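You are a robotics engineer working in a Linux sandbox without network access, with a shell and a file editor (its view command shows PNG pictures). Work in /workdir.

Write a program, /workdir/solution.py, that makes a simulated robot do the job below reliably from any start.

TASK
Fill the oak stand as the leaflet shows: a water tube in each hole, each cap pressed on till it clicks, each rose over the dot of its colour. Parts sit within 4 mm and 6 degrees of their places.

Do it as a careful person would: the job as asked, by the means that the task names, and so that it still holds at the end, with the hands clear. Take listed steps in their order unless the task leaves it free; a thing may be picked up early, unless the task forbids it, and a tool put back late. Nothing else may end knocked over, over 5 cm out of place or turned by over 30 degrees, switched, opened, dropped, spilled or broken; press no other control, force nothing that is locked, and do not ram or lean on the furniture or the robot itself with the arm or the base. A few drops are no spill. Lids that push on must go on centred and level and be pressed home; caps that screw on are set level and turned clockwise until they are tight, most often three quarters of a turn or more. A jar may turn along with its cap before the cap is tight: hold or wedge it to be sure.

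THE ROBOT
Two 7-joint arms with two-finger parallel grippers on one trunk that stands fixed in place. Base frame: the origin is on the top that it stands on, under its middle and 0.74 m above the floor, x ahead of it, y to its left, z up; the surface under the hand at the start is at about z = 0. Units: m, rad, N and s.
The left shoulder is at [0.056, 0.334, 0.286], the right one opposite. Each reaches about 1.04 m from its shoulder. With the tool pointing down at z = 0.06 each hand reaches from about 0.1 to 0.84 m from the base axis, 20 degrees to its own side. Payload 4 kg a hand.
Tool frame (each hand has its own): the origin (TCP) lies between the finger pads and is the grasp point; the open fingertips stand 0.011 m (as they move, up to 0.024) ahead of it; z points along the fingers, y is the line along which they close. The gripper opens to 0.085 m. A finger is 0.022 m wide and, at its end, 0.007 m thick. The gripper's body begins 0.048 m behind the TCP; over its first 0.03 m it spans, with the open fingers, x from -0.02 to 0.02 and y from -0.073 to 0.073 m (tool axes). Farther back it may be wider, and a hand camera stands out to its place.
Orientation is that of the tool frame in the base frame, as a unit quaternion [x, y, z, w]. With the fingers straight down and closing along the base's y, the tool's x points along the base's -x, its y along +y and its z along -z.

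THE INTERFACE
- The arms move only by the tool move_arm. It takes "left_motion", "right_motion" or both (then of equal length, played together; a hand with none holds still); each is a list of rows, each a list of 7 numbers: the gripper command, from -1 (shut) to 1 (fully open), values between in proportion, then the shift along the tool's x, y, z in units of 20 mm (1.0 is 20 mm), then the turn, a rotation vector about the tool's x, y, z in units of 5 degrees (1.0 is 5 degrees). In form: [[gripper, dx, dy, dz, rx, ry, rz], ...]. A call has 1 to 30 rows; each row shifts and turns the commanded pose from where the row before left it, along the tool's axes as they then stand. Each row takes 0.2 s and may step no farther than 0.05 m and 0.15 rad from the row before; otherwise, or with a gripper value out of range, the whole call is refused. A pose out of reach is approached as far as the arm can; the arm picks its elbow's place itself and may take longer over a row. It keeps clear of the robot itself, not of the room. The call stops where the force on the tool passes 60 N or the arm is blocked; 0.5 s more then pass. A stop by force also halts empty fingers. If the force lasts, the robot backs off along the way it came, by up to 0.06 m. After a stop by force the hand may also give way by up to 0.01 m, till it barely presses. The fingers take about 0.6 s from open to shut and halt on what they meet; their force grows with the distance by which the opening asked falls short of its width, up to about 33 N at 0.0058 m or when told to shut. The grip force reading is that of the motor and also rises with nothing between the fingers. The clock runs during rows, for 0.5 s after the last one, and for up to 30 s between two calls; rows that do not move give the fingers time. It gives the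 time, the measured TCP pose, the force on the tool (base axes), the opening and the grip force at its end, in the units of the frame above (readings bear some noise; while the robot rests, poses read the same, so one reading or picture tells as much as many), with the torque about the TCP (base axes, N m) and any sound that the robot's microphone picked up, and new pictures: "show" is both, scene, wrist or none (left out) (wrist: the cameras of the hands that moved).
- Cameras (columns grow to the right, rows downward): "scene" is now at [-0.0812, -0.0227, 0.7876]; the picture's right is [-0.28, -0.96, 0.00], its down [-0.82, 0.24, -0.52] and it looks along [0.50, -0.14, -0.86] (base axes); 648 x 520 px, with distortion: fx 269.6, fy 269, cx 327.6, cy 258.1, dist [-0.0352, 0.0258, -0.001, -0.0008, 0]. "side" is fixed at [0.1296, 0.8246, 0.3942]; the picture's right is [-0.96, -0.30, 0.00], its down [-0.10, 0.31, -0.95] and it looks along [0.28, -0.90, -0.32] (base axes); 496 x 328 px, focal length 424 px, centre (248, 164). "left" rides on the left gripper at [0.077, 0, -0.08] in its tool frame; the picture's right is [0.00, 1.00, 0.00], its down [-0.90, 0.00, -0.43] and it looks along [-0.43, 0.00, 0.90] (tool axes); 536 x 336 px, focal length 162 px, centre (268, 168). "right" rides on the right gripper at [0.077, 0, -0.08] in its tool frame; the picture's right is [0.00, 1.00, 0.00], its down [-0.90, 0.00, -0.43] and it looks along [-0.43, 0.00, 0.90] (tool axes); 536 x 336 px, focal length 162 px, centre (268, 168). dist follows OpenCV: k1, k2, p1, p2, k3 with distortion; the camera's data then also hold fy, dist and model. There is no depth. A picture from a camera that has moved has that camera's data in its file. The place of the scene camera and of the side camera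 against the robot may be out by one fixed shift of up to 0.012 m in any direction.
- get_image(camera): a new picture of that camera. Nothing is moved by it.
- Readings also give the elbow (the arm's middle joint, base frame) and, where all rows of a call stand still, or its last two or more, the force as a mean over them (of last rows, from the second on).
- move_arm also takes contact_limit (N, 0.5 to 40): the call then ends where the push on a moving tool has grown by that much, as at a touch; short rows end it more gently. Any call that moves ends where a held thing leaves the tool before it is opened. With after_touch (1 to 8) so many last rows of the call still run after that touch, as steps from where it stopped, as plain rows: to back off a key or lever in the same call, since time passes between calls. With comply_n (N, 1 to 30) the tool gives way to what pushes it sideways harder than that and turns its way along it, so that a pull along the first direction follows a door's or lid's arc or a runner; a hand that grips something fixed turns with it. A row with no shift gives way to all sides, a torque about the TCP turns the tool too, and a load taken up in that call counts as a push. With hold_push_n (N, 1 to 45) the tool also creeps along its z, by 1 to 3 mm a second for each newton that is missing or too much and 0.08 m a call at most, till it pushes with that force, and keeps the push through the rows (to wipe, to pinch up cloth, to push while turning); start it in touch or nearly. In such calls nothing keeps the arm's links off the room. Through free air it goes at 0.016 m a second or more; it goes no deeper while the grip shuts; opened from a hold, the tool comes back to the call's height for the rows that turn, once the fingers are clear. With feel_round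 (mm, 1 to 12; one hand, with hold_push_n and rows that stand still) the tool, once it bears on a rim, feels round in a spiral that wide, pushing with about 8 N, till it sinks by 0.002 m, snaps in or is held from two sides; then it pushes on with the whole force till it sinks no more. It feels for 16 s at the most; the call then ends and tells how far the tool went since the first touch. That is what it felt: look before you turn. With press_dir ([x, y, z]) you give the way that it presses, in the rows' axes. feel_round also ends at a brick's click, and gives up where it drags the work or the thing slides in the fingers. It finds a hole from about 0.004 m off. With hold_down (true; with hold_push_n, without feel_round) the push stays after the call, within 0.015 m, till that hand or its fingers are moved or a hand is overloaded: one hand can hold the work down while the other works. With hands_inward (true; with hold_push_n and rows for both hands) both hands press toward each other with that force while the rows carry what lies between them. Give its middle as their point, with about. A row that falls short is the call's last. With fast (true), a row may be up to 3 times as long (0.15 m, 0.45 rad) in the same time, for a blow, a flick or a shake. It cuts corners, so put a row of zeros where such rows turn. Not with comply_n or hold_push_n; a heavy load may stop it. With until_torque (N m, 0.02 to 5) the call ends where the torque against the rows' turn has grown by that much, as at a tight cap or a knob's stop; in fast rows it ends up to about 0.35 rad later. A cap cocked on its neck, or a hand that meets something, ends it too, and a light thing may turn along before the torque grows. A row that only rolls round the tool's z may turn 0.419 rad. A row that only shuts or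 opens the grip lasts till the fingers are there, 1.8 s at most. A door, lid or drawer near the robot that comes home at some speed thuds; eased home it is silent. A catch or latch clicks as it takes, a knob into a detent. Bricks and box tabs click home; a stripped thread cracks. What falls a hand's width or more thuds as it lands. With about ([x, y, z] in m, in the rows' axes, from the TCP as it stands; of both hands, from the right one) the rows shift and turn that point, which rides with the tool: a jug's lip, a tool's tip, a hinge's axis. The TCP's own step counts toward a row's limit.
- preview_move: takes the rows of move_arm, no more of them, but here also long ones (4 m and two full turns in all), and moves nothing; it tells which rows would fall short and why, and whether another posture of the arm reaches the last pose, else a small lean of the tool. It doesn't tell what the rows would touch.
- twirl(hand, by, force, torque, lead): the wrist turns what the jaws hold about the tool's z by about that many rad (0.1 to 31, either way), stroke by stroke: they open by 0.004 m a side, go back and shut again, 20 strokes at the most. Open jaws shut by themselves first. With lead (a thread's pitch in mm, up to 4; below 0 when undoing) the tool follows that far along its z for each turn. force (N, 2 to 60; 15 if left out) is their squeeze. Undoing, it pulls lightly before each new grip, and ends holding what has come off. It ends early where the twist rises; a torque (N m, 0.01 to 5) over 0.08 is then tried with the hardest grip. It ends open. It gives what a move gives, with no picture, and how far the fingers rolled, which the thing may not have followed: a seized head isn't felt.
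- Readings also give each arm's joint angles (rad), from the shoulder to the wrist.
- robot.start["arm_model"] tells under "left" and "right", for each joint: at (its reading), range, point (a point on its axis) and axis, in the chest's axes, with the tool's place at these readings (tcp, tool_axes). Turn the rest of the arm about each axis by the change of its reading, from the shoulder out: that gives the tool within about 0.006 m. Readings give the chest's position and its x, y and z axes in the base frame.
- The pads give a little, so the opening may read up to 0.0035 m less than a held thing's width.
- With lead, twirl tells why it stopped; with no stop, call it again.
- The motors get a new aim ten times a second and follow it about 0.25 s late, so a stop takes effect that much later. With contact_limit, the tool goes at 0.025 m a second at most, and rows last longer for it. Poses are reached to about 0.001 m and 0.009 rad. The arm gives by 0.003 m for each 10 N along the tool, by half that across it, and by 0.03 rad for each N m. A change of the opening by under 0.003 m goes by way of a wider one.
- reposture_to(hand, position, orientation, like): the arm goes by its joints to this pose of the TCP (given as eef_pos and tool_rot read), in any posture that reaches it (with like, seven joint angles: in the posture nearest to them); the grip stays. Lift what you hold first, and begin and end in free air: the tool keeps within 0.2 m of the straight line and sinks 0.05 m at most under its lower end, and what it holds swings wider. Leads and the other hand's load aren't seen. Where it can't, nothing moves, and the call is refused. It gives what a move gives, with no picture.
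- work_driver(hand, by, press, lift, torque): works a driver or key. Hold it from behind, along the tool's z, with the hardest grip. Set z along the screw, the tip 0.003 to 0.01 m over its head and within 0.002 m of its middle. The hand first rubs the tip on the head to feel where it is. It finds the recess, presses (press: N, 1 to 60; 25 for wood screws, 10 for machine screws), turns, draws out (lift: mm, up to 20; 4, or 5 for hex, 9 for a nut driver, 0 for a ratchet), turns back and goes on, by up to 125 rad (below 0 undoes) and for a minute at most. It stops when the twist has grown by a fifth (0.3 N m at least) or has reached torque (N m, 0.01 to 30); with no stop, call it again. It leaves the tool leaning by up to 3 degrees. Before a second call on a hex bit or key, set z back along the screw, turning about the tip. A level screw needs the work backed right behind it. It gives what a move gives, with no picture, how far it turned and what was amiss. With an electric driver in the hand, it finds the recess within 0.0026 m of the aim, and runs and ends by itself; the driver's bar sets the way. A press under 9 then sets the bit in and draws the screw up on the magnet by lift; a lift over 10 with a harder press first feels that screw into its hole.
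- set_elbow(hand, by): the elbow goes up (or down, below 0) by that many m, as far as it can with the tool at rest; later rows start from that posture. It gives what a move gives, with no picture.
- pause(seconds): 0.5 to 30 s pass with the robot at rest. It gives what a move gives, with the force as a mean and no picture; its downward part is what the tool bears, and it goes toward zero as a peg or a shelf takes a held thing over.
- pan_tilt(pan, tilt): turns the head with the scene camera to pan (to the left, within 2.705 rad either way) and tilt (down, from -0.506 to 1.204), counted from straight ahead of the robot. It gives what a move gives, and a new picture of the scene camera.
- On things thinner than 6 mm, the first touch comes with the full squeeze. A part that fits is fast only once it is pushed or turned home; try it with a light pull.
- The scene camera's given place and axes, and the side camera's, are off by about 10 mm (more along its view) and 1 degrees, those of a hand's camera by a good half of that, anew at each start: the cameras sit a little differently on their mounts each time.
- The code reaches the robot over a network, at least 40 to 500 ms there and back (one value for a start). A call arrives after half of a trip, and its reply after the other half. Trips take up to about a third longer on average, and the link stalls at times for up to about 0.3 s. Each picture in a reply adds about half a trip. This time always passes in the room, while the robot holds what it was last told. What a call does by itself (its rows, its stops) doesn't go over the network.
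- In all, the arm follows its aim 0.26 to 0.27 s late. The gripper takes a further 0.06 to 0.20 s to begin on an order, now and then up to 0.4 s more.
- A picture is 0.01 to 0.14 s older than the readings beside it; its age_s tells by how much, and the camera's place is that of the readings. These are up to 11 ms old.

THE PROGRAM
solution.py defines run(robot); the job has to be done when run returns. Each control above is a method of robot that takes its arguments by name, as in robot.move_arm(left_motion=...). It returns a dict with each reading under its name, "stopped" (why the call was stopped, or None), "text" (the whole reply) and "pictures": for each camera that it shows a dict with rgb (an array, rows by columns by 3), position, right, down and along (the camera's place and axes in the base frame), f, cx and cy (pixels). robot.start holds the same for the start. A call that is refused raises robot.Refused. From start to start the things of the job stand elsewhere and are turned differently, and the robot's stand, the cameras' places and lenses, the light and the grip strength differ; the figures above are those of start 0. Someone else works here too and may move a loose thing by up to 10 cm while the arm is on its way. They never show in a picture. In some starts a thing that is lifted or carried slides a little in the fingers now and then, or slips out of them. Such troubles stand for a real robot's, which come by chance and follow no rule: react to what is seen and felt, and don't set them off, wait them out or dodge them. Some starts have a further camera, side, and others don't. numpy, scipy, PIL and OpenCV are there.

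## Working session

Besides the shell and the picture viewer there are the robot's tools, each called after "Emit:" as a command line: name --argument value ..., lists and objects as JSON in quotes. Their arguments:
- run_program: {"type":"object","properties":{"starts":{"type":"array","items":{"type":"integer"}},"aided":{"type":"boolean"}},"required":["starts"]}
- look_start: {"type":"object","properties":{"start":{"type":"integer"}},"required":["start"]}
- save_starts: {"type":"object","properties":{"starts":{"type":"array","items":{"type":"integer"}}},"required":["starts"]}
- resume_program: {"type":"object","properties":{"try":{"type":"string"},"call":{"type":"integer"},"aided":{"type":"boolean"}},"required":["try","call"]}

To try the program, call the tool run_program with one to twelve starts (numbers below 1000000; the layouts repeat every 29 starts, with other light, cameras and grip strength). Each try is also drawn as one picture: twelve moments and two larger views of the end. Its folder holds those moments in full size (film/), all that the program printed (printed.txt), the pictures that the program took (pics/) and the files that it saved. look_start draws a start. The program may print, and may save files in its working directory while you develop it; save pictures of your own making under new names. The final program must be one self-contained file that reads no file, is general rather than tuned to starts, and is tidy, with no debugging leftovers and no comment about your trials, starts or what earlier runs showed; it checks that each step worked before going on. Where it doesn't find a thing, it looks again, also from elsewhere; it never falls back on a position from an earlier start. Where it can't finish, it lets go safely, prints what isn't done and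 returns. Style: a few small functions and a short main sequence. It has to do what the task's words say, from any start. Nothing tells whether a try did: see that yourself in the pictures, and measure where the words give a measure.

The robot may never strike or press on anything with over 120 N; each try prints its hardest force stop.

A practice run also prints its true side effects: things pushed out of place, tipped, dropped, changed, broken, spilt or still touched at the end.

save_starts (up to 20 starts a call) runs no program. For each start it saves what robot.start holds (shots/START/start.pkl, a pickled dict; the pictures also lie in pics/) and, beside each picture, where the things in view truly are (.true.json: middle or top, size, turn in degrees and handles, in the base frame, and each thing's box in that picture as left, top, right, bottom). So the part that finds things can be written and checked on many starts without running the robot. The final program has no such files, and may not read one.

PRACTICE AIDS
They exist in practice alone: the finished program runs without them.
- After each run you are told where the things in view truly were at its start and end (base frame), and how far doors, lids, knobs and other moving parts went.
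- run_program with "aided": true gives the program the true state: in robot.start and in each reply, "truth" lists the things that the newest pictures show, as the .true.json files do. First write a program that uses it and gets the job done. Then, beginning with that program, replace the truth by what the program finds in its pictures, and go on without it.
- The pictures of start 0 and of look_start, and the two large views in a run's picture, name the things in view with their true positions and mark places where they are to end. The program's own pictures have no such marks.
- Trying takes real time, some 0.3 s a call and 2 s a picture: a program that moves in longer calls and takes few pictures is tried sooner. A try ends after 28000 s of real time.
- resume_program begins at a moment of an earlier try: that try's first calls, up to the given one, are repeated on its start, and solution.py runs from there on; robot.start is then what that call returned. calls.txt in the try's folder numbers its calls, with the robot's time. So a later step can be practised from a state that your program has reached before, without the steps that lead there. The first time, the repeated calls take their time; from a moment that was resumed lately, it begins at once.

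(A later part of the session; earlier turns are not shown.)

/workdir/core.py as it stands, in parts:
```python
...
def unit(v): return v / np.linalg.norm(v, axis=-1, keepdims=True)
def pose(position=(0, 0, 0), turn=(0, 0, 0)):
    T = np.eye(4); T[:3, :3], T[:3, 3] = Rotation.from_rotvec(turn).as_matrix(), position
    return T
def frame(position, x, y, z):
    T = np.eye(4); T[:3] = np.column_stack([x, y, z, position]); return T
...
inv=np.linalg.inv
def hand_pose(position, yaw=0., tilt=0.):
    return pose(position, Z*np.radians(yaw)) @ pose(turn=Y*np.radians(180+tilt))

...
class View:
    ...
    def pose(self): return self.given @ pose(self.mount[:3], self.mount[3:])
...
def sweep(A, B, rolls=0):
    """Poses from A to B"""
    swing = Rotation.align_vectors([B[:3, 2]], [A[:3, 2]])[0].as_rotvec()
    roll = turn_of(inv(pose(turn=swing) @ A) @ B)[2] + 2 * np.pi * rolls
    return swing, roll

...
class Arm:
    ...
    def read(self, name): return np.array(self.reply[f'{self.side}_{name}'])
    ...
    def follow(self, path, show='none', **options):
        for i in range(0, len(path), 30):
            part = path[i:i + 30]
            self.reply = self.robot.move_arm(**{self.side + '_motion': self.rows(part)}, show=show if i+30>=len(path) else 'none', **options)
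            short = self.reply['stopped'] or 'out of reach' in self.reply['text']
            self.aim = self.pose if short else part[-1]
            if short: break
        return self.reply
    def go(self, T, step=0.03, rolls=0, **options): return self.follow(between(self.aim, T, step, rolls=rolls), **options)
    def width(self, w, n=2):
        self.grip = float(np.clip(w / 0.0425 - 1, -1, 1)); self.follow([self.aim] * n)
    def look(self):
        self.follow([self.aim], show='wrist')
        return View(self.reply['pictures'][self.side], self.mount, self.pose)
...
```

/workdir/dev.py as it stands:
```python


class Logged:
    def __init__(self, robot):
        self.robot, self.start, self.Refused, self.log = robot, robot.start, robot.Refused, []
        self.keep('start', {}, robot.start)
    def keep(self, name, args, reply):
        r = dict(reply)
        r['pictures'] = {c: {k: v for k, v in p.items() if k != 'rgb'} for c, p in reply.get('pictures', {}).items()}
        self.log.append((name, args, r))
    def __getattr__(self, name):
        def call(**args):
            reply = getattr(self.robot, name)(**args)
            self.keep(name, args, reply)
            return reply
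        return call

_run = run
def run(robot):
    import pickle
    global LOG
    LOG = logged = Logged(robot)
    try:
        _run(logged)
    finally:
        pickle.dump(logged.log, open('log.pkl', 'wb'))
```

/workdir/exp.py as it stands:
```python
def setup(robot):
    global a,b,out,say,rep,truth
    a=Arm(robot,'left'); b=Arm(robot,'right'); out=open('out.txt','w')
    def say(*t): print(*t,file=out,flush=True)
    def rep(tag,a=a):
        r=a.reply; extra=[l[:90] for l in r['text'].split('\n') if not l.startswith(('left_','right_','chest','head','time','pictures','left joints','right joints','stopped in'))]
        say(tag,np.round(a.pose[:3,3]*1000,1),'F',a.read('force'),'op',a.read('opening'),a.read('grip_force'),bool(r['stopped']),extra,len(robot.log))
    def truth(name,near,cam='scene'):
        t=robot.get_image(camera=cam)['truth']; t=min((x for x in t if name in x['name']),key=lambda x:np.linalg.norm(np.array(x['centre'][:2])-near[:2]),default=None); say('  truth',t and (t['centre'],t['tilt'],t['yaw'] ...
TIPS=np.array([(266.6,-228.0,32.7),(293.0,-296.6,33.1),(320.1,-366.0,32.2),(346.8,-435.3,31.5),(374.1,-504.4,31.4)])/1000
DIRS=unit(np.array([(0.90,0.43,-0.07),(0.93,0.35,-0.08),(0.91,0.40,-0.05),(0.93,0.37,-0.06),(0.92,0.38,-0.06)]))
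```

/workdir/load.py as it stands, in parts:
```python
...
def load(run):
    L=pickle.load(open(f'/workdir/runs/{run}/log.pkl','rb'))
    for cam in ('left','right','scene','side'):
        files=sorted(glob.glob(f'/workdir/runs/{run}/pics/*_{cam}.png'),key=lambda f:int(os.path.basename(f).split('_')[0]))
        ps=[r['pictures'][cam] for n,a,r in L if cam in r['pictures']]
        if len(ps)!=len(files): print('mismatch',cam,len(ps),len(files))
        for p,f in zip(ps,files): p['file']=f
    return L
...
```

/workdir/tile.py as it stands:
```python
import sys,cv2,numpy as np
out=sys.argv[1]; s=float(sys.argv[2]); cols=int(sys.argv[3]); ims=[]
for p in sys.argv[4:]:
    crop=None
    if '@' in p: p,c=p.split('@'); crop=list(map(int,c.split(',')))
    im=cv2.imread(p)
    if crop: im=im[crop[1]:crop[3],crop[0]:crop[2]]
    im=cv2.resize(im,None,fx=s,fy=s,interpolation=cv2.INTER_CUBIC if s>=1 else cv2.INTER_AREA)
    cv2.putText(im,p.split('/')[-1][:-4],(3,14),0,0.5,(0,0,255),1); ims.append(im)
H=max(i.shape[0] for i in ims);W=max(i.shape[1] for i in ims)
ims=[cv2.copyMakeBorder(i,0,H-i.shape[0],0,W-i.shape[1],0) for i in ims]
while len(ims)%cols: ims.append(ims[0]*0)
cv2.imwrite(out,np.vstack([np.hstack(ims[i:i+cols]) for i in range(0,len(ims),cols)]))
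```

```bash
cd /workdir && cat > glog.py <<'EOF'
import pickle,sys
def show(run,lo,hi,side='right'):
    L=pickle.load(open(f'/workdir/runs/{run}/log.pkl','rb'))
    line=[];last=None
    for i in range(lo,min(hi,len(L))):
        n,a,r=L[i]
        if side+'_motion' not in a or 'time' not in r or 'time' not in L[i-1][2]: continue
        w=(a[side+'_motion'][-1][0]+1)*42.5
        dt=r['time']-L[i-1][2]['time']
        if abs(w-(last or 0))<1e-6: continue
        last=w
        line.append(f"{w:.1f}:{r[side+'_opening']*1000:.1f}/{r[side+'_grip_force']:.1f}[{dt:.1f}]")
    for k in range(0,len(line),16): print(' '.join(line[k:k+16]))
if __name__=='__main__': show(sys.argv[1],int(sys.argv[2]),int(sys.argv[3]))
EOF
python glog.py 015_start0 5 58; echo; python glog.py 015_start0 100 152; echo; python glog.py 009_start0 1 20; echo;  python glog.py 010_start0 1 50; echo; python glog.py 012_start0 696 830; echo; python glog.py 014_start0 112 205; python - <<'EOF'
import pickle
L=pickle.load(open('/workdir/runs/015_start0/log.pkl','rb'))
print(set(l.split(':')[0] for n,a,r in L for l in r.get('text','').split('\n') if n=='move_arm'))
for i in (4,5,6,7): print(L[i][2]['right_force'],L[i][2]['right_eef_pos'])
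EOF
```

```text
20.0:20.2/0.1[2.2] 5.6:6.1/0.0[1.7] 11.0:11.1/0.0[0.9] 5.6:6.5/0.1[1.1] 11.0:11.4/0.2[1.1] 5.6:6.3/0.0[1.1] 11.0:10.4/0.1[1.1] 5.6:5.3/1.7[1.1] 11.0:10.8/0.0[1.1] 5.6:6.3/0.0[1.1] 11.0:10.9/0.0[1.1] 5.6:5.9/0.1[1.1] 11.0:10.9/0.0[1.3] 5.6:5.7/0.0[1.1] 11.0:10.8/0.1[1.1] 5.6:5.7/0.0[1.1]
11.0:10.9/0.0[1.1] 5.6:5.6/0.0[1.1] 11.0:10.2/0.0[1.1] 5.6:5.1/1.6[1.1] 11.0:10.8/0.0[1.1] 5.6:6.1/0.2[1.1] 11.0:10.8/0.1[1.1] 5.6:5.9/0.0[1.1] 11.0:10.7/0.0[1.1] 5.6:6.3/0.1[1.1] 11.0:11.0/0.1[1.1] 5.6:5.6/0.0[1.1] 11.0:10.8/0.0[1.1] 5.6:5.4/0.0[1.1] 11.0:10.3/0.2[1.1] 5.6:5.1/1.6[1.1]
11.0:10.7/0.0[1.1] 5.6:6.1/0.1[1.1] 11.0:10.7/0.0[1.1] 5.6:6.2/0.1[1.1] 11.0:10.9/0.1[1.1] 5.6:6.3/0.0[1.0] 11.0:10.7/0.1[1.1] 5.6:5.5/0.1[1.1] 11.0:11.0/0.1[1.1] 5.6:5.7/0.0[1.2] 11.0:10.3/0.0[1.0] 5.6:5.3/1.0[1.1] 11.0:10.8/0.0[1.1] 5.6:5.8/0.1[1.1] 11.0:11.0/0.1[1.1] 5.6:6.1/0.1[1.1]
11.0:10.9/0.1[1.1] 5.6:6.1/0.1[1.5] 11.0:10.8/0.1[1.1]

20.0:20.1/0.0[0.9] 5.6:5.9/0.1[1.1] 11.0:10.8/0.0[1.1] 5.6:5.5/0.1[1.1] 11.0:10.7/0.2[1.1] 5.6:6.3/0.0[1.2] 11.0:11.0/0.0[1.0] 5.6:5.9/0.0[1.1] 11.0:10.8/0.2[1.1] 5.6:5.7/0.4[1.1] 11.0:11.1/0.0[1.3] 5.6:6.0/0.0[1.1] 11.0:10.7/0.0[1.1] 5.6:6.0/0.1[1.1] 11.0:10.6/0.1[1.1] 5.6:5.7/0.5[1.1]
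11.0:10.9/0.0[1.1] 5.6:6.1/0.0[1.6] 11.0:11.0/0.1[1.1] 5.6:6.1/0.1[1.1] 11.0:10.8/0.1[1.1] 5.6:5.4/0.1[1.1] 11.0:10.8/0.1[1.1] 5.6:6.1/0.1[1.1] 11.0:10.5/0.1[1.1] 5.6:5.8/0.1[1.1] 11.0:10.6/0.1[1.1] 5.6:5.6/0.3[1.1] 11.0:10.8/0.1[1.1] 5.6:6.4/0.1[1.1] 11.0:10.8/0.0[1.1] 5.6:5.9/0.1[1.1]
11.0:10.6/0.0[1.1] 5.6:5.4/0.1[1.1] 11.0:11.0/0.0[1.1] 5.6:5.8/0.0[1.1] 11.0:11.0/0.1[1.1] 5.6:5.8/0.1[1.1] 11.0:10.8/0.0[1.1] 5.6:5.8/0.0[1.1] 11.0:10.4/0.0[1.1] 5.6:6.2/0.1[1.1] 11.0:10.7/0.0[1.1] 5.6:6.1/0.1[1.5] 11.0:10.6/0.1[1.0] 5.6:5.9/0.0[1.2] 11.0:10.9/0.0[1.0] 5.6:5.7/0.2[1.2]
11.0:10.8/0.0[1.0] 5.6:5.8/0.0[1.1] 11.0:10.6/0.0[1.1]

20.0:19.7/0.0[1.4] 5.0:6.0/0.5[1.7] 20.0:19.7/0.1[1.7] 4.0:3.8/28.8[1.7]

20.0:19.7/0.0[1.4] 7.0:7.4/0.1[1.1] 20.0:19.8/0.0[1.5] 9.0:9.6/0.1[1.1] 5.6:5.6/0.8[1.5] 20.0:20.2/0.0[1.7] 5.0:5.8/0.0[1.1] 20.0:19.9/0.0[1.5] 8.5:7.7/0.0[1.1] 5.0:5.8/4.3[1.4] 20.0:20.1/0.1[1.5] 7.5:8.2/0.1[1.1] 4.4:5.5/3.9[1.4] 20.0:19.9/0.2[1.5]

9.0:10.0/0.1[1.1] 5.5:6.1/0.0[1.3] 9.0:8.5/0.0[1.4] 5.5:5.5/3.1[1.4] 9.0:9.9/0.1[1.5] 5.5:6.3/0.1[1.5] 9.0:7.9/0.0[1.4] 5.5:6.3/0.1[1.4] 9.0:8.7/0.1[1.4] 5.5:5.9/0.0[1.5] 9.0:10.0/0.0[1.4] 5.5:6.1/0.1[1.5] 9.0:7.8/0.1[1.4] 5.5:5.8/3.5[1.4] 9.0:10.0/0.1[1.4] 5.5:6.1/0.1[1.5]
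9.0:7.9/0.2[1.4] 5.5:6.4/0.1[1.4] 9.0:8.3/0.0[1.4] 5.5:5.5/0.8[1.5] 9.0:10.1/0.0[1.4] 5.5:5.8/0.1[1.3] 9.0:8.5/0.0[1.4] 5.5:5.7/3.3[1.4] 9.0:10.2/0.1[1.5] 5.5:6.2/0.0[1.3] 9.0:8.4/0.0[1.5] 5.5:5.5/1.1[1.4] 9.0:9.9/0.0[1.4] 5.5:5.7/1.5[1.5] 9.0:10.2/0.0[1.5] 5.5:6.4/0.1[1.4]
9.0:8.3/0.0[1.4] 5.5:5.6/1.8[1.4] 9.0:10.0/0.1[0.9] 5.5:5.5/3.1[1.3] 9.0:10.2/0.1[0.9] 5.5:6.0/0.0[1.5] 9.0:8.1/0.1[1.4] 5.5:6.3/0.1[1.5] 20.0:20.3/0.0[1.6] 9.0:8.6/0.0[1.3] 5.2:5.5/0.3[1.4] 9.0:10.0/0.0[1.5] 5.2:6.0/0.1[1.5] 9.0:8.1/0.0[1.4] 5.2:5.9/0.4[1.6] 9.0:9.9/0.0[1.4]
5.2:5.6/1.3[1.5] 9.0:10.0/0.0[1.5] 5.2:5.2/4.0[1.3] 9.0:10.0/0.0[1.4] 5.2:5.8/1.3[1.5] 9.0:10.1/0.1[1.4] 5.2:5.8/1.7[1.5] 9.0:10.1/0.1[1.4] 5.2:5.2/4.4[1.3] 9.0:9.8/0.1[1.4] 5.2:5.4/3.1[1.3] 9.0:10.0/0.1[1.5] 5.2:6.0/0.0[1.5] 9.0:7.9/0.0[1.4] 5.2:5.3/4.3[1.4] 9.0:9.8/0.1[1.4]
5.2:5.4/2.9[1.3] 9.0:10.1/0.0[1.5] 5.2:5.8/2.5[1.3] 9.0:9.9/0.1[1.4] 5.2:5.8/0.0[1.3] 9.0:8.0/0.0[1.4] 5.2:5.9/0.0[1.4] 9.0:8.5/0.2[1.5] 5.2:5.7/2.6[1.4] 9.0:10.3/0.1[1.4] 5.2:5.8/0.1[1.3] 9.0:8.5/0.0[1.4] 5.2:5.8/3.2[1.3] 9.0:9.9/0.0[0.9] 5.2:6.1/0.1[1.5] 9.0:8.6/0.0[1.4]
5.2:5.8/2.7[1.5] 20.0:20.0/0.0[1.8]

7.0:7.6/0.0[1.2] 11.0:10.3/0.1[1.4] 6.5:6.3/0.0[1.5] 11.0:11.4/0.1[1.1] 6.2:6.7/0.1[1.1] 11.0:11.0/0.0[1.0] 6.0:5.6/0.6[1.3] 11.0:10.7/0.1[1.1] 6.0:5.9/0.0[1.1] 11.0:10.6/0.1[1.1] 6.0:5.8/0.1[1.1] 11.0:11.0/0.1[1.1] 5.8:5.6/0.2[1.1] 11.0:10.9/0.0[1.1] 5.8:6.0/0.1[1.1] 11.0:10.9/0.0[1.1]
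5.5:5.8/0.1[1.1] 5.3:5.8/0.0[0.9] 5.0:5.8/0.0[0.9] 4.7:5.8/0.1[0.9] 4.4:5.8/0.0[0.9] 4.0:5.8/0.1[0.9] 3.5:4.6/28.3[1.4] 3.0:3.7/28.3[0.9] 4.0:3.7/28.3[0.9] 4.5:3.7/27.6[0.9] 5.0:5.9/0.0[1.4] 20.0:19.9/0.0[1.6] 7.0:8.0/0.1[1.1] 11.0:10.7/0.1[1.5] 6.2:5.9/0.2[1.1] 11.0:11.1/0.1[1.1]
6.1:6.0/0.5[1.0] 11.0:10.9/0.0[1.1] 6.1:6.0/0.0[1.1] 11.0:11.0/0.1[1.1] 6.1:6.0/0.1[1.1] 11.0:10.9/0.0[1.1] 6.1:6.1/0.3[1.1] 11.0:11.3/0.0[1.1] 6.1:6.1/0.1[1.1] 11.0:11.0/0.1[1.1] 6.1:6.3/0.0[1.1] 11.0:11.3/0.1[1.1] 6.1:6.8/0.1[1.1] 11.0:10.8/0.0[1.1] 6.1:6.0/0.2[1.1] 6.0:6.0/0.1[0.9]
6.1:6.0/0.1[0.9] 6.0:6.0/0.2[0.9] 6.1:6.0/0.5[0.9] 6.0:6.0/0.2[0.9] 6.1:6.0/0.1[0.9] 6.0:6.0/0.5[0.9] 6.1:6.0/0.1[0.9] 6.0:6.0/0.0[0.9] 6.1:6.0/0.2[0.9] 6.0:6.0/0.4[0.9] 20.0:20.1/0.1[1.8] 7.0:7.6/0.0[1.1] 6.5:7.6/0.0[0.9] 6.0:7.6/0.0[0.9] 5.5:5.6/0.2[1.4] 5.4:5.6/0.1[0.9]
5.5:5.6/0.1[0.9] 5.4:5.6/0.3[0.9] 5.5:5.6/0.8[0.9] 5.4:5.6/0.5[0.9] 5.5:5.6/0.1[0.9] 5.4:5.6/0.3[0.9] 5.5:5.6/0.4[0.9] 5.4:5.6/0.5[0.9] 5.5:5.6/0.6[0.9] 5.4:5.6/0.2[0.9] 5.5:5.6/0.3[0.9] 5.4:5.6/0.5[0.9] 5.5:5.6/0.5[0.9] 5.4:5.6/0.0[0.9] 20.0:20.1/0.1[1.6]
{'right_grip_force', 'chest position', 'right_mean force', 'left_eef_pos', 'right_joint angles', 'right_torque', 'left_grip_force', 'chest axes', 'right_eef_pos', 'right_force', 'left_mean force', 'left_tool_rot', 'left_elbow', 'right_opening', "left joints allow a turn about the tool's z of", 'right_elbow', "right joints allow a turn about the tool's z of", 'left_force', 'left_joint angles', 'right_tool_rot', 'left_opening', 'head pan, tilt', 'time', 'left_torque'}
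[-0.7, -0.6, 0.7] [0.4165, -0.4073, 0.0645]
[-0.6, -0.4, 0.5] [0.4178, -0.4085, 0.0353]
[-0.1, -0.6, 0.3] [0.4177, -0.4085, 0.0351]
[-0.4, -0.6, -0.1] [0.4177, -0.4083, 0.0351]
```

```bash
cd /workdir && cat > body.py <<'EOF'
def run(robot):
    setup(robot)
    def st(h): return f"{h.read('opening')*1000:.1f}/{h.read('grip_force'):.1f}"
    sign=[1]
    def probe(h,w,w0s):
        res=[]
        for w0 in w0s:
            h.width(w0/1000,1); t=h.reply['time']; sign[0]*=-1
            h.grip=w/42.5-1; h.follow([h.aim@pose(Z*0.0002*sign[0])]); s=f"{w0}>{st(h)}[{h.reply['time']-t:.1f}]"
            h.reply=robot.pause(seconds=0.5); s+=' '+st(h)
            h.reply=robot.pause(seconds=0.5); res.append(s+' '+st(h))
        say(w,' | '.join(res))
    W=(85,85,80,75,70,65,60,55,50,40,30,20)
    say('air'); probe(b,5.6,W); probe(b,16,W)
    t=(0.225,0.193)
    a.width(0.03); a.go(hand_pose([*t,0.17],90)); a.go(hand_pose([*t,0.085],90),0.015)
    say('tube'); probe(a,15.5,W); probe(a,12,W)
    a.go(hand_pose([*t,0.17],90),0.015)
    for k,(tip,d,w) in enumerate(zip(TIPS,DIRS,(6.1,5.6,5.0,4.5,3.0))):
        yaw=np.degrees(np.arctan2(d[1],d[0]))
        g=tip+d*0.06
        b.width(0.02)
        H=lambda p: hand_pose(p,yaw,30)@pose(-Z*0.004)
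        b.go(H(g+Z*0.08)); b.go(H(g),0.01,contact_limit=3); b.follow([b.aim]); rep('down',b)
        probe(b,w,W)
        b.width(0.02,3);b.go(H(g+Z*0.08))
EOF
cat core.py exp.py body.py dev.py > solution.py
```

```text
(no output)
```

Emit:
run_program --starts '[0]' --aided true

```text
start 0: the program ran to its end; ended at 653 s after 466 calls; force stops 0; side effects: tube rose0 broken; tube rose2 broken; tube vial2 is still touched; picture: runs/016_start0/film.png
truly, at the start (base frame, m): water tube middle [0.23, 0.304, 0.045], turned -92.0 degrees; single rose middle [0.435, -0.399, 0.027], turned -69.0 degrees; water tube middle [0.228, 0.248, 0.045], turned -92.0 degrees; single rose middle [0.353, -0.188, 0.026], turned -62.0 degrees; water tube middle [0.225, 0.193, 0.045], turned -92.0 degrees; single rose middle [0.462, -0.468, 0.027], turned -67.0 degrees; water tube middle [0.285, 0.274, 0.045], turned -92.0 degrees; single rose middle [0.382, -0.262, 0.027], turned -70.0 degrees; water tube middle [0.282, 0.218, 0.045], turned -92.0 degrees; single rose middle [0.408, -0.33, 0.029], turned -65.0 degrees; pierced cap middle [0.165, 0.078, 0.007], turned 11.0 degrees; pierced cap middle [0.438, 0.048, 0.007], turned 144.0 degrees; pierced cap middle [0.354, 0.212, 0.007], turned 131.0 degrees; pierced cap middle [0.152, 0.278, 0.007], turned 107.0 degrees; pierced cap middle [0.268, -0.052, 0.007], turned 12.0 degrees; stem rest middle [0.415, -0.328, 0.018], turned -69.0 degrees
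truly, at the end (base frame, m): water tube middle [0.23, 0.304, 0.045], turned -92.0 degrees; single rose middle [0.435, -0.401, 0.027], turned -68.0 degrees; water tube middle [0.228, 0.248, 0.045], turned -92.0 degrees; single rose middle [0.352, -0.189, 0.026], turned -61.0 degrees; water tube middle [0.225, 0.193, 0.131], turned -94.0 degrees; single rose middle [0.462, -0.47, 0.027], turned -67.0 degrees; water tube middle [0.285, 0.274, 0.045], turned -92.0 degrees; single rose middle [0.381, -0.263, 0.027], turned -70.0 degrees; water tube middle [0.282, 0.218, 0.045], turned -92.0 degrees; single rose middle [0.408, -0.331, 0.029], turned -65.0 degrees; pierced cap middle [0.165, 0.078, 0.007], turned 11.0 degrees; pierced cap middle [0.438, 0.048, 0.007], turned 144.0 degrees; pierced cap middle [0.354, 0.212, 0.007], turned 131.0 degrees; pierced cap middle [0.152, 0.278, 0.007], turned 107.0 degrees; pierced cap middle [0.268, -0.052, 0.007], turned 12.0 degrees; tube block middle [0.256, 0.247, 0.015], turned -92.0 degrees
```

```bash
cd /workdir; cat runs/016_*/out.txt
```

```text
air
5.6 85>6.1/0.1[1.7] 6.1/0.0 6.1/0.1 | 85>5.0/0.1[1.5] 5.0/0.0 5.0/0.1 | 80>6.6/0.1[1.5] 6.6/0.1 6.6/0.2 | 75>5.0/0.0[1.3] 5.0/0.1 5.0/0.2 | 70>5.9/0.0[1.5] 5.9/0.1 5.9/0.2 | 65>5.6/0.0[1.3] 5.6/0.0 5.6/0.1 | 60>5.8/0.1[1.7] 5.8/0.0 5.8/0.0 | 55>5.6/0.0[1.3] 5.6/0.1 5.6/0.0 | 50>5.0/0.1[1.3] 5.0/0.1 5.0/0.0 | 40>6.0/0.1[1.3] 6.0/0.0 6.0/0.0 | 30>5.9/0.0[1.1] 5.9/0.0 5.9/0.0 | 20>6.4/0.1[1.3] 6.4/0.2 6.4/0.1
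16 85>15.8/0.1[1.5] 15.8/0.0 15.8/0.0 | 85>16.0/0.1[1.5] 16.0/0.0 16.0/0.0 | 80>16.4/0.1[1.5] 16.4/0.0 16.4/0.1 | 75>15.2/0.1[1.5] 15.2/0.0 15.2/0.0 | 70>15.5/0.0[1.5] 15.5/0.1 15.5/0.0 | 65>15.8/0.1[1.5] 15.8/0.0 15.8/0.0 | 60>16.4/0.0[1.3] 16.4/0.1 16.4/0.1 | 55>16.6/0.0[1.4] 16.6/0.0 16.6/0.1 | 50>16.4/0.0[1.3] 16.4/0.0 16.4/0.1 | 40>16.5/0.0[1.3] 16.5/0.0 16.5/0.1 | 30>16.5/0.1[1.2] 16.5/0.0 16.5/0.1 | 20>16.0/0.1[1.1] 16.0/0.1 16.0/0.0
tube
15.5 85>16.7/6.4[2.0] 16.7/6.4 16.7/6.4 | 85>16.7/6.5[2.4] 16.7/6.6 16.7/7.0 | 80>16.5/5.5[1.3] 16.5/4.5 16.5/5.4 | 75>16.7/12.6[1.5] 16.7/6.3 16.7/6.7 | 70>16.7/6.0[2.2] 16.7/6.7 16.7/6.7 | 65>17.1/6.9[2.0] 17.1/6.4 17.1/6.3 | 60>16.7/6.4[2.0] 16.7/6.4 16.7/7.0 | 55>16.7/12.9[1.3] 16.7/6.8 16.7/6.5 | 50>16.8/6.8[1.8] 16.8/6.5 16.8/6.7 | 40>16.7/12.4[1.1] 16.7/6.6 16.7/6.9 | 30>16.7/12.5[1.1] 16.7/6.6 16.7/7.0 | 20>17.0/6.7[1.8] 17.0/6.8 17.0/6.4
12 85>16.6/19.1[2.0] 16.6/19.2 16.6/19.4 | 85>16.9/19.8[1.7] 16.9/19.7 16.9/19.1 | 80>16.7/19.5[2.2] 16.7/19.5 16.7/19.2 | 75>16.6/19.4[1.7] 16.6/19.0 16.6/19.4 | 70>16.9/20.3[2.0] 16.9/19.8 16.9/19.7 | 65>16.9/19.5[2.0] 16.9/19.1 16.9/19.2 | 60>16.9/19.1[2.0] 16.9/19.7 16.9/19.2 | 55>16.8/19.2[2.0] 16.8/18.6 16.8/18.9 | 50>16.6/19.4[1.8] 16.6/19.3 16.6/19.2 | 40>16.8/19.5[1.8] 16.8/18.5 16.8/19.3 | 30>16.5/19.9[1.8] 16.5/19.5 16.5/20.2 | 20>17.1/19.6[1.7] 17.1/20.0 17.1/19.6
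down [ 321.3 -201.8   32.2] F [-0.4 -0.2 -0.2] op 0.0198 0.0 False [] 201
6.1 85>6.1/0.0[1.6] 6.1/0.1 6.1/0.1 | 85>7.2/0.1[1.5] 7.2/0.1 7.2/0.0 | 80>5.7/1.6[1.5] 5.7/1.4 5.7/2.0 | 75>6.8/0.1[1.3] 6.8/0.0 6.8/0.1 | 70>6.7/0.1[1.7] 6.7/0.0 6.7/0.2 | 65>5.7/0.2[1.5] 5.7/0.3 5.7/0.7 | 60>7.0/0.0[1.5] 7.0/0.1 7.0/0.1 | 55>5.6/0.2[1.5] 5.6/0.1 5.6/0.0 | 50>5.8/1.1[1.3] 5.8/1.1 5.8/0.6 | 40>6.2/0.0[1.3] 6.2/0.0 6.2/0.1 | 30>5.9/0.1[1.1] 5.9/0.0 5.9/0.0 | 20>6.0/0.1[1.3] 6.0/0.0 6.0/0.1
down [ 349.9 -275.2   32.1] F [-0.5 -0.5  0.9] op 0.0202 0.0 False [] 255
5.6 85>6.3/0.1[1.5] 6.3/0.1 6.3/0.1 | 85>5.6/0.4[1.6] 5.6/0.1 5.6/0.1 | 80>6.3/0.2[1.7] 6.3/0.0 6.3/0.1 | 75>5.7/0.8[1.3] 5.7/1.6 5.7/1.4 | 70>5.7/1.1[1.5] 5.7/1.1 5.7/1.1 | 65>5.8/0.1[1.5] 5.8/0.0 5.8/0.1 | 60>5.3/2.7[1.5] 5.3/2.3 5.3/3.2 | 55>6.0/0.0[1.3] 6.0/0.0 6.0/0.1 | 50>6.3/0.0[1.3] 6.3/0.0 6.3/0.0 | 40>4.9/2.7[1.3] 4.9/2.8 4.9/2.5 | 30>6.2/0.0[1.3] 6.2/0.1 6.2/0.0 | 20>6.2/0.0[1.1] 6.2/0.1 6.2/0.0
down [ 376.  -341.    32.7] F [ 0.2  0.7 -1.1] op 0.0201 0.0 False [] 309
5.0 85>5.0/4.5[1.5] 5.0/4.1 5.0/4.2 | 85>5.2/1.9[1.5] 5.2/2.0 5.2/1.1 | 80>6.0/0.1[1.5] 6.0/0.0 6.0/0.2 | 75>5.7/0.9[1.7] 5.7/0.2 5.7/0.7 | 70>5.3/4.6[1.5] 5.3/5.1 5.3/4.1 | 65>5.7/0.1[1.5] 5.7/0.0 5.7/0.0 | 60>5.3/4.2[1.3] 5.3/4.1 5.3/4.1 | 55>5.5/0.5[1.4] 5.5/0.6 5.5/0.7 | 50>5.3/4.4[1.3] 5.3/4.2 5.3/4.2 | 40>5.9/0.1[1.3] 5.9/0.0 5.9/0.1 | 30>6.1/0.1[1.1] 6.1/0.0 6.1/0.1 | 20>6.2/0.1[1.1] 6.2/0.0 6.2/0.1
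down [ 403.7 -413.    31.4] F [0.4 0.2 1.6] op 0.0199 0.0 False [] 363
4.5 85>5.0/3.6[5.7] 5.0/3.9 5.0/4.0 | 85>4.5/29.1[1.8] 3.8/28.6 3.8/28.2 | 80>4.5/2.0[1.5] 4.5/2.2 4.5/2.0 | 75>4.4/2.2[5.7] 4.4/2.1 4.4/2.6 | 70>4.3/0.0[1.5] 4.1/28.6 4.1/28.9 | 65>3.7/28.6[1.7] 3.7/28.3 3.7/27.6 | 60>3.8/28.5[1.5] 3.8/28.2 3.8/28.5 | 55>4.1/29.1[1.3] 4.1/28.0 4.1/28.5 | 50>4.3/2.8[5.7] 4.3/3.4 4.3/3.7 | 40>3.9/4.1[5.7] 3.9/3.9 3.9/3.6 | 30>4.4/3.1[5.7] 4.4/3.7 4.4/3.2 | 20>3.7/4.1[5.7] 3.7/3.7 3.7/3.3
down [ 430.9 -480.6   31.3] F [-0.2  0.1 -0.3] op 0.02 0.1 False [] 417
3.0 85>5.3/29.4[1.5] 3.8/27.8 3.8/28.4 | 85>3.5/27.7[1.8] 3.5/27.8 3.5/27.9 | 80>3.4/27.8[1.9] 3.4/28.3 3.4/27.9 | 75>3.8/27.5[1.9] 3.8/27.4 3.8/28.4 | 70>3.5/27.5[1.6] 3.5/28.0 3.5/27.7 | 65>3.4/27.6[1.9] 3.4/27.5 3.4/27.8 | 60>3.4/28.0[1.9] 3.4/27.9 3.4/28.2 | 55>3.5/28.0[1.3] 3.5/27.5 3.5/27.9 | 50>3.7/27.6[1.9] 3.7/27.8 3.7/27.5 | 40>3.4/27.1[1.3] 3.4/28.2 3.4/27.8 | 30>3.9/27.7[1.5] 3.9/27.7 3.9/27.2 | 20>3.5/27.3[1.1] 3.5/27.4 3.5/28.1
```

```bash
cd /workdir && cat > body.py <<'EOF'
def run(robot):
    setup(robot)
    def st(h): return f"{h.read('opening')*1000:.1f}/{h.read('grip_force'):.1f}"
    def pinch(lo,hi):
        res=[]
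        for i in range(30):
            b.width(0.0085,1); b.width(0.0053,2); res.append(st(b))
            if lo<b.read('grip_force')<hi: break
        say('pinch',*res)
    def fine(T):
        b.go(T,0.01)
        for i in range(4):
            b.follow([b.aim])
            e=(inv(T)@b.pose)[:3,3]
            if abs(e[1])<0.0004: break
            b.go(b.aim@pose(-Y*e[1]))
    a.go(hand_pose([0.3,0.3,0.25]))
    for k,y,need,az in ((3,0.064,(2.5,6),-30),(0,-0.008,(0.9,1.8),-30),(1,-0.152,(1.7,2.8),-15)):
        tip,d=TIPS[k],DIRS[k]
        side=unit(np.cross(Z,d)); R=frame(tip,np.cross(side,d),side,d)
        yaw=np.degrees(np.arctan2(d[1],d[0]))
        g=tip+d*0.075
        b.width(0.02)
        H=lambda p: hand_pose(p,yaw,30)@pose(-Z*0.006)
        b.go(H(g+Z*0.12)); b.go(H(g+Z*0.03),0.02); fine(H(g)); rep('down',b); b.look()
        pinch(*need)
        hold=inv(b.pose)@R
        b.go(H(g+Z*0.16),0.015); b.look(); rep('up',b); truth('rose',g,'right')
        def G(z,az): 
            T=pose([0.2143,y,z],Z*np.radians(az+180))@inv(hold)
            return T
        rolls=[r for r in (0,1,-1) if 0<sweep(b.aim,G(0.14,az),r)[1]<6.2][0]
        start=b.aim
        b.go(G(0.14,az),rolls=rolls); rep('over',b); say(b.read('joint angles')); b.look(); truth('rose',np.array([0.215,y]),'right')
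        fine(G(0.102,az)); b.look(); rep('near',b); robot.get_image(camera='side')
        for z in (0.09,0.08,0.06,0.036):
            b.go(G(z,az),0.004,contact_limit=2.5); rep(f'in {z}',b)
            if b.reply['stopped']: break
        b.follow([b.aim]*3); say(b.reply.get('right_mean force')); b.look(); truth('rose',np.array([0.215,y]),'right')
        b.width(0.02,3); truth('rose',np.array([0.215,y]),'right')
        b.go(b.aim@pose(-Z*0.06),0.015); b.look(); truth('rose',np.array([0.215,y]),'right'); robot.get_image(camera='side')
        b.go(pose(Z*0.08)@b.aim)
        rolls=[r for r in (0,1,-1) if -6.2<sweep(b.aim,start,r)[1]<0][0]
        b.go(start,rolls=rolls)
EOF
cat core.py exp.py body.py dev.py > solution.py
```

```text
(no output)
```

Emit:
resume_program --try "008_start0" --call 206 --aided true

```text
start 0: the program ran to its end; ended at 594 s after 203 calls; force stops 0; side effects: none; picture: runs/017_start0/film.png
truly, at the start (base frame, m): water tube middle [0.23, 0.304, 0.045], turned -92.0 degrees; single rose middle [0.435, -0.399, 0.027], turned -69.0 degrees; water tube middle [0.228, 0.248, 0.045], turned -92.0 degrees; single rose middle [0.353, -0.188, 0.026], turned -62.0 degrees; water tube middle [0.225, 0.193, 0.045], turned -92.0 degrees; single rose middle [0.462, -0.468, 0.027], turned -67.0 degrees; water tube middle [0.285, 0.274, 0.045], turned -92.0 degrees; single rose middle [0.382, -0.262, 0.027], turned -70.0 degrees; water tube middle [0.282, 0.218, 0.045], turned -92.0 degrees; single rose middle [0.408, -0.33, 0.029], turned -65.0 degrees; pierced cap middle [0.165, 0.078, 0.007], turned 11.0 degrees; pierced cap middle [0.438, 0.048, 0.007], turned 144.0 degrees; pierced cap middle [0.354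, 0.212, 0.007], turned 131.0 degrees; pierced cap middle [0.152, 0.278, 0.007], turned 107.0 degrees; pierced cap middle [0.268, -0.052, 0.007], turned 12.0 degrees; stem rest middle [0.415, -0.328, 0.018], turned -69.0 degrees
truly, at the end (base frame, m): water tube middle [0.123, -0.154, 0.008], turned 94.0 degrees; single rose middle [0.215, 0.065, 0.111], turned 57.0 degrees; water tube middle [0.087, -0.071, 0.008], turned -86.0 degrees; single rose middle [0.05, -0.041, 0.015], turned 131.0 degrees; water tube middle [0.214, 0.064, 0.052], turned -70.0 degrees; single rose middle [0.462, -0.468, 0.027], turned -67.0 degrees; water tube middle [0.214, -0.151, 0.052], turned -90.0 degrees; single rose middle [0.164, -0.196, 0.047], turned -166.0 degrees; water tube middle [0.216, -0.009, 0.052], turned -90.0 degrees; single rose middle [0.408, -0.33, 0.029], turned -65.0 degrees; pierced cap middle [0.214, -0.151, 0.09], turned 15.0 degrees; pierced cap middle [0.218, -0.012, 0.09], turned 155.0 degrees; pierced cap middle [0.214, 0.064, 0.09], turned 88.0 degrees; pierced cap middle [0.152, 0.278, 0.007], turned 107.0 degrees; pierced cap middle [0.202, -0.081, 0.063], turned -93.0 degrees; stem rest middle [0.415, -0.328, 0.018], turned -69.0 degrees
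```

```bash
cd /workdir; cat runs/017_*/out.txt | cut -c1-330; ls runs/017_start0/pics | grep png | tail -45 | tr '\n' ' '
```

```text
down [ 418.9 -407.6   32.6] F [0.3 0.5 0.9] op 0.0202 0.0 False [] 14
pinch 5.8/4.1
up [ 418.6 -406.6  192.4] F [ 0.  -0.2 -0.5] op 0.0054 4.0 False [] 19
  truth ([0.436, -0.4, 0.187], 93, -69.0, [0.161, 0.213])
over [219.7  61.8 216.5] F [ 0.1 -0.4 -0.2] op 0.0054 3.3 False [] 22
[ 0.447  0.737 -0.178  1.745 -0.85   1.398 -0.66 ]
  truth ([0.217, 0.064, 0.235], 0, 68.0, [0.139, 0.331])
near [219.4  61.5 178.8] F [-1.2 -0.7 -0.6] op 0.0054 3.4 False [] 27
in 0.09 [219.3  60.8 166.5] F [0.4 0.3 0. ] op 0.0054 4.1 False [] 29
in 0.08 [219.8  60.8 156.7] F [-0.2  0.   0.5] op 0.0054 3.3 False [] 30
in 0.06 [220.   61.1 136.2] F [-0.4 -0.3  0.1] op 0.0054 3.9 False [] 31
in 0.036 [219.5  61.  116.3] F [0.2 0.4 0.6] op 0.0054 4.4 True [] 32
[-0.38, 0.13, 0.43]
  truth ([0.216, 0.063, 0.135], 0, 68.0, [0.039, 0.231])
  truth ([0.215, 0.066, 0.112], 2, 71.0, [0.015, 0.209])
  truth ([0.215, 0.065, 0.111], 1, 57.0, [0.014, 0.207])
down [ 337.8 -193.3   32.6] F [ 0.   0.7 -0.3] op 0.0198 0.2 False [] 56
pinch 6.5/0.2 5.5/1.9 5.9/0.1 5.6/3.1 6.0/0.1 5.4/3.8 5.9/0.2 5.7/2.2 6.0/0.0 5.7/2.2 5.8/2.0 6.2/0.0 6.0/0.1 5.9/2.5 6.0/0.1 5.7/3.6 6.1/0.0 5.6/0.8 5.7/0.9 6.2/0.1 5.7/0.0 5.4/3.4 5.5/1.0
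up [ 337.8 -194.1  192.7] F [-0.5  0.8  0.4] op 0.0055 1.0 False [] 105
  truth ([0.344, -0.192, 0.167], 162, -14.0, [0.065, 0.269])
over [218.9 -11.7 218.9] F [-0.2 -0.1 -0.9] op 0.0055 1.8 False [] 108
[ 0.307  0.688 -0.162  1.871 -0.768  1.44  -0.532]
  truth ([0.196, 0.003, 0.222], 94, 64.0, [0.181, 0.264])
near [219.  -11.6 181.1] F [ 0.6  0.  -0.6] op 0.0055 0.7 False [] 113
in 0.09 [219.3 -11.4 169.1] F [ 0.8  0.4 -0.1] op 0.0055 0.5 False [] 115
in 0.08 [220.1 -11.9 159.3] F [ 0.5 -0.2  0.2] op 0.0055 1.3 False [] 116
in 0.06 [219.6 -11.8 139.6] F [ 0.2  0.7 -0.8] op 0.0055 1.7 False [] 117
in 0.036 [219.3 -11.6 116. ] F [-0.3  1.2  2.3] op 0.0055 1.2 False [] 118
[-0.29, 0.09, 2.17]
  truth ([0.197, 0.002, 0.119], 93, 64.0, [0.078, 0.161])
  truth ([0.194, 0.001, 0.094], 110, 45.0, [0.029, 0.158])
  truth ([0.215, 0.065, 0.111], 1, 57.0, [0.014, 0.207])
down [ 367.7 -269.1   32.4] F [0.2 0.4 0.2] op 0.02 0.0 False [] 142
pinch 5.9/0.0 6.3/0.0 5.5/1.0 6.0/0.0 5.7/0.3 5.8/0.0 5.4/1.0 6.2/0.0 5.8/0.0 5.7/0.9 6.1/0.1 6.1/0.0 5.7/3.1 6.0/0.0 5.8/0.0 5.6/0.0 5.5/1.9
up [ 367.3 -269.5  192.7] F [ 0.5 -0.5 -1.2] op 0.0051 1.6 False [] 179
  truth ([0.379, -0.265, 0.175], 119, -78.0, [0.108, 0.241])
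over [ 221.3 -155.4  219.3] F [ 0.9  0.6 -0.3] op 0.0051 1.7 False [] 181
[ 0.197  0.682 -0.047  1.859 -0.431  1.651 -0.291]
  truth ([0.205, -0.151, 0.232], 24, 91.0, [0.136, 0.329])
near [ 221.2 -154.   181.1] F [ 0.4 -0.3  0.1] op 0.0051 1.1 False [] 188
in 0.09 [ 221.1 -153.9  169.9] F [0.5 0.1 0.1] op 0.0051 1.8 False [] 190
in 0.08 [ 220.8 -154.5  159.9] F [0.4 0.8 0. ] op 0.0051 1.3 False [] 191
in 0.06 [ 221.  -154.6  140. ] F [-0.1  0.2  0.8] op 0.0051 1.6 False [] 192
in 0.036 [ 220.4 -153.7  116. ] F [-1.  -0.3  0. ] op 0.0055 1.5 False [] 193
[0.14, 0.18, 0.23]
  truth ([0.199, -0.148, 0.12], 83, 77.0, [0.085, 0.155])
  truth ([0.193, -0.149, 0.096], 110, -104.0, [0.045, 0.146])
  truth ([0.164, -0.196, 0.047], 113, -166.0, [-0.009, 0.103])
260_right.png 264_right.png 265_right.png 268_right.png 269_right.png 273_right.png 274_side.png 280_right.png 281_right.png 283_right.png 285_right.png 286_right.png 287_side.png 305_right.png 356_right.png 357_right.png 360_right.png 361_right.png 364_right.png 365_side.png 372_right.png 373_right.png 375_right.png 377_right.png 378_right.png 379_side.png 396_right.png 434_right.png 435_right.png 437_right.png 438_right.png 443_right.png 444_side.png 450_right.png 451_right.png 454_right.png 456_right.png 457_right.png 458_side.png 
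```

```bash
cd /workdir; R=runs/017_start0/pics; python tile.py v/a.png 1.1 3 $R/260_right.png $R/264_right.png $R/273_right.png $R/274_side.png $R/280_right.png $R/285_right.png $R/287_side.png $R/457_right.png $R/458_side.png; python - <<'EOF'
import pickle
L=pickle.load(open('/workdir/runs/017_start0/log.pkl','rb'))
for i,(n,a,r) in enumerate(L):
    if n=='get_image':
        print(i,[(t['name'][-4:],t['centre'],t['tilt']) for t in r['truth'] if abs(t['centre'][0]-0.215)<0.006 and 'rose' not in t['name']])
EOF
```

```text
19 [('tube', [0.215, 0.064, 0.052], 0), ('tube', [0.214, -0.151, 0.052], 0), ('tube', [0.214, -0.008, 0.052], 0), (' cap', [0.214, -0.151, 0.09], 0), (' cap', [0.214, -0.008, 0.09], 0), (' cap', [0.215, 0.064, 0.09], 0)]
23 [('tube', [0.215, 0.064, 0.052], 0), ('tube', [0.214, -0.151, 0.052], 0), ('tube', [0.214, -0.008, 0.052], 0), (' cap', [0.214, -0.151, 0.09], 0), (' cap', [0.214, -0.008, 0.09], 0), (' cap', [0.215, 0.064, 0.09], 0)]
27 [('tube', [0.215, 0.064, 0.052], 0), ('tube', [0.214, -0.151, 0.052], 0), ('tube', [0.214, -0.008, 0.052], 0), (' cap', [0.214, -0.151, 0.09], 0), (' cap', [0.214, -0.008, 0.09], 0), (' cap', [0.215, 0.064, 0.09], 0)]
34 [('tube', [0.215, 0.064, 0.052], 0), ('tube', [0.214, -0.151, 0.052], 0), ('tube', [0.214, -0.008, 0.052], 0), (' cap', [0.214, -0.151, 0.09], 0), (' cap', [0.214, -0.008, 0.09], 0), (' cap', [0.215, 0.064, 0.09], 0)]
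36 [('tube', [0.215, 0.064, 0.052], 1), ('tube', [0.214, -0.151, 0.052], 0), ('tube', [0.214, -0.008, 0.052], 0), (' cap', [0.214, -0.151, 0.09], 0), (' cap', [0.214, -0.008, 0.09], 0), (' cap', [0.215, 0.064, 0.09], 1)]
39 [('tube', [0.214, 0.064, 0.052], 0), ('tube', [0.214, -0.151, 0.052], 0), ('tube', [0.214, -0.008, 0.052], 0), (' cap', [0.214, -0.151, 0.09], 0), (' cap', [0.214, -0.008, 0.09], 0), (' cap', [0.214, 0.064, 0.09], 0)]
40 [('tube', [0.214, 0.064, 0.052], 0), ('tube', [0.214, -0.151, 0.052], 0), ('tube', [0.214, -0.008, 0.052], 0), (' cap', [0.214, -0.151, 0.09], 0), (' cap', [0.214, -0.008, 0.09], 0), (' cap', [0.214, 0.064, 0.09], 0)]
105 [('tube', [0.214, 0.064, 0.052], 0), ('tube', [0.214, -0.151, 0.052], 0), ('tube', [0.214, -0.008, 0.052], 0), (' cap', [0.214, -0.151, 0.09], 0), (' cap', [0.214, -0.008, 0.09], 0), (' cap', [0.214, 0.064, 0.09], 0)]
109 [('tube', [0.214, 0.064, 0.052], 0), ('tube', [0.214, -0.151, 0.052], 0), ('tube', [0.214, -0.008, 0.052], 0), (' cap', [0.214, -0.151, 0.09], 0), (' cap', [0.214, -0.008, 0.09], 0), (' cap', [0.214, 0.064, 0.09], 0)]
113 [('tube', [0.214, 0.064, 0.052], 0), ('tube', [0.214, -0.151, 0.052], 0), ('tube', [0.214, -0.008, 0.052], 0), (' cap', [0.214, -0.151, 0.09], 0), (' cap', [0.214, -0.008, 0.09], 0), (' cap', [0.214, 0.064, 0.09], 0)]
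120 [('tube', [0.214, 0.064, 0.052], 0), ('tube', [0.214, -0.151, 0.052], 0), ('tube', [0.214, -0.008, 0.052], 0), (' cap', [0.214, -0.151, 0.09], 0), (' cap', [0.214, -0.008, 0.089], 0), (' cap', [0.214, 0.064, 0.09], 0)]
122 [('tube', [0.214, 0.064, 0.052], 0), ('tube', [0.214, -0.151, 0.052], 0), ('tube', [0.215, -0.009, 0.052], 3), (' cap', [0.214, -0.151, 0.09], 0), (' cap', [0.215, -0.011, 0.09], 3), (' cap', [0.214, 0.064, 0.09], 0)]
125 [('tube', [0.214, 0.064, 0.052], 0), ('tube', [0.214, -0.151, 0.052], 0), ('tube', [0.216, -0.009, 0.052], 5), (' cap', [0.214, -0.151, 0.09], 0), (' cap', [0.218, -0.012, 0.09], 5), (' cap', [0.214, 0.064, 0.09], 0)]
126 [('tube', [0.214, 0.064, 0.052], 0), ('tube', [0.214, -0.151, 0.052], 0), ('tube', [0.216, -0.009, 0.052], 5), (' cap', [0.214, -0.151, 0.09], 0), (' cap', [0.218, -0.012, 0.09], 5), (' cap', [0.214, 0.064, 0.09], 0)]
179 [('tube', [0.214, 0.064, 0.052], 0), ('tube', [0.214, -0.151, 0.052], 0), ('tube', [0.216, -0.009, 0.052], 5), (' cap', [0.214, -0.151, 0.09], 0), (' cap', [0.218, -0.012, 0.09], 5), (' cap', [0.214, 0.064, 0.09], 0)]
182 [('tube', [0.214, 0.064, 0.052], 0), ('tube', [0.214, -0.151, 0.052], 0), ('tube', [0.216, -0.009, 0.052], 5), (' cap', [0.214, -0.151, 0.09], 0), (' cap', [0.218, -0.012, 0.09], 5), (' cap', [0.214, 0.064, 0.09], 0)]
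188 [('tube', [0.214, 0.064, 0.052], 0), ('tube', [0.214, -0.151, 0.052], 0), ('tube', [0.216, -0.009, 0.052], 5), (' cap', [0.214, -0.151, 0.09], 0), (' cap', [0.218, -0.012, 0.09], 5), (' cap', [0.214, 0.064, 0.09], 0)]
195 [('tube', [0.214, 0.064, 0.052], 0), ('tube', [0.213, -0.152, 0.052], 5), ('tube', [0.216, -0.009, 0.052], 5), (' cap', [0.21, -0.152, 0.09], 5), (' cap', [0.218, -0.012, 0.09], 5), (' cap', [0.214, 0.064, 0.09], 0)]
197 [('tube', [0.214, 0.064, 0.052], 0), ('tube', [0.214, -0.152, 0.052], 4), ('tube', [0.216, -0.009, 0.052], 5), (' cap', [0.211, -0.153, 0.09], 4), (' cap', [0.218, -0.012, 0.09], 5), (' cap', [0.214, 0.064, 0.09], 0)]
200 [('tube', [0.214, 0.064, 0.052], 0), ('tube', [0.214, -0.151, 0.052], 0), ('tube', [0.216, -0.009, 0.052], 5), (' cap', [0.214, -0.151, 0.09], 0), (' cap', [0.218, -0.012, 0.09], 5), (' cap', [0.214, 0.064, 0.09], 0)]
201 [('tube', [0.214, 0.064, 0.052], 0), ('tube', [0.214, -0.151, 0.052], 0), ('tube', [0.216, -0.009, 0.052], 5), (' cap', [0.214, -0.151, 0.09], 0), (' cap', [0.218, -0.012, 0.09], 5), (' cap', [0.214, 0.064, 0.09], 0)]
```

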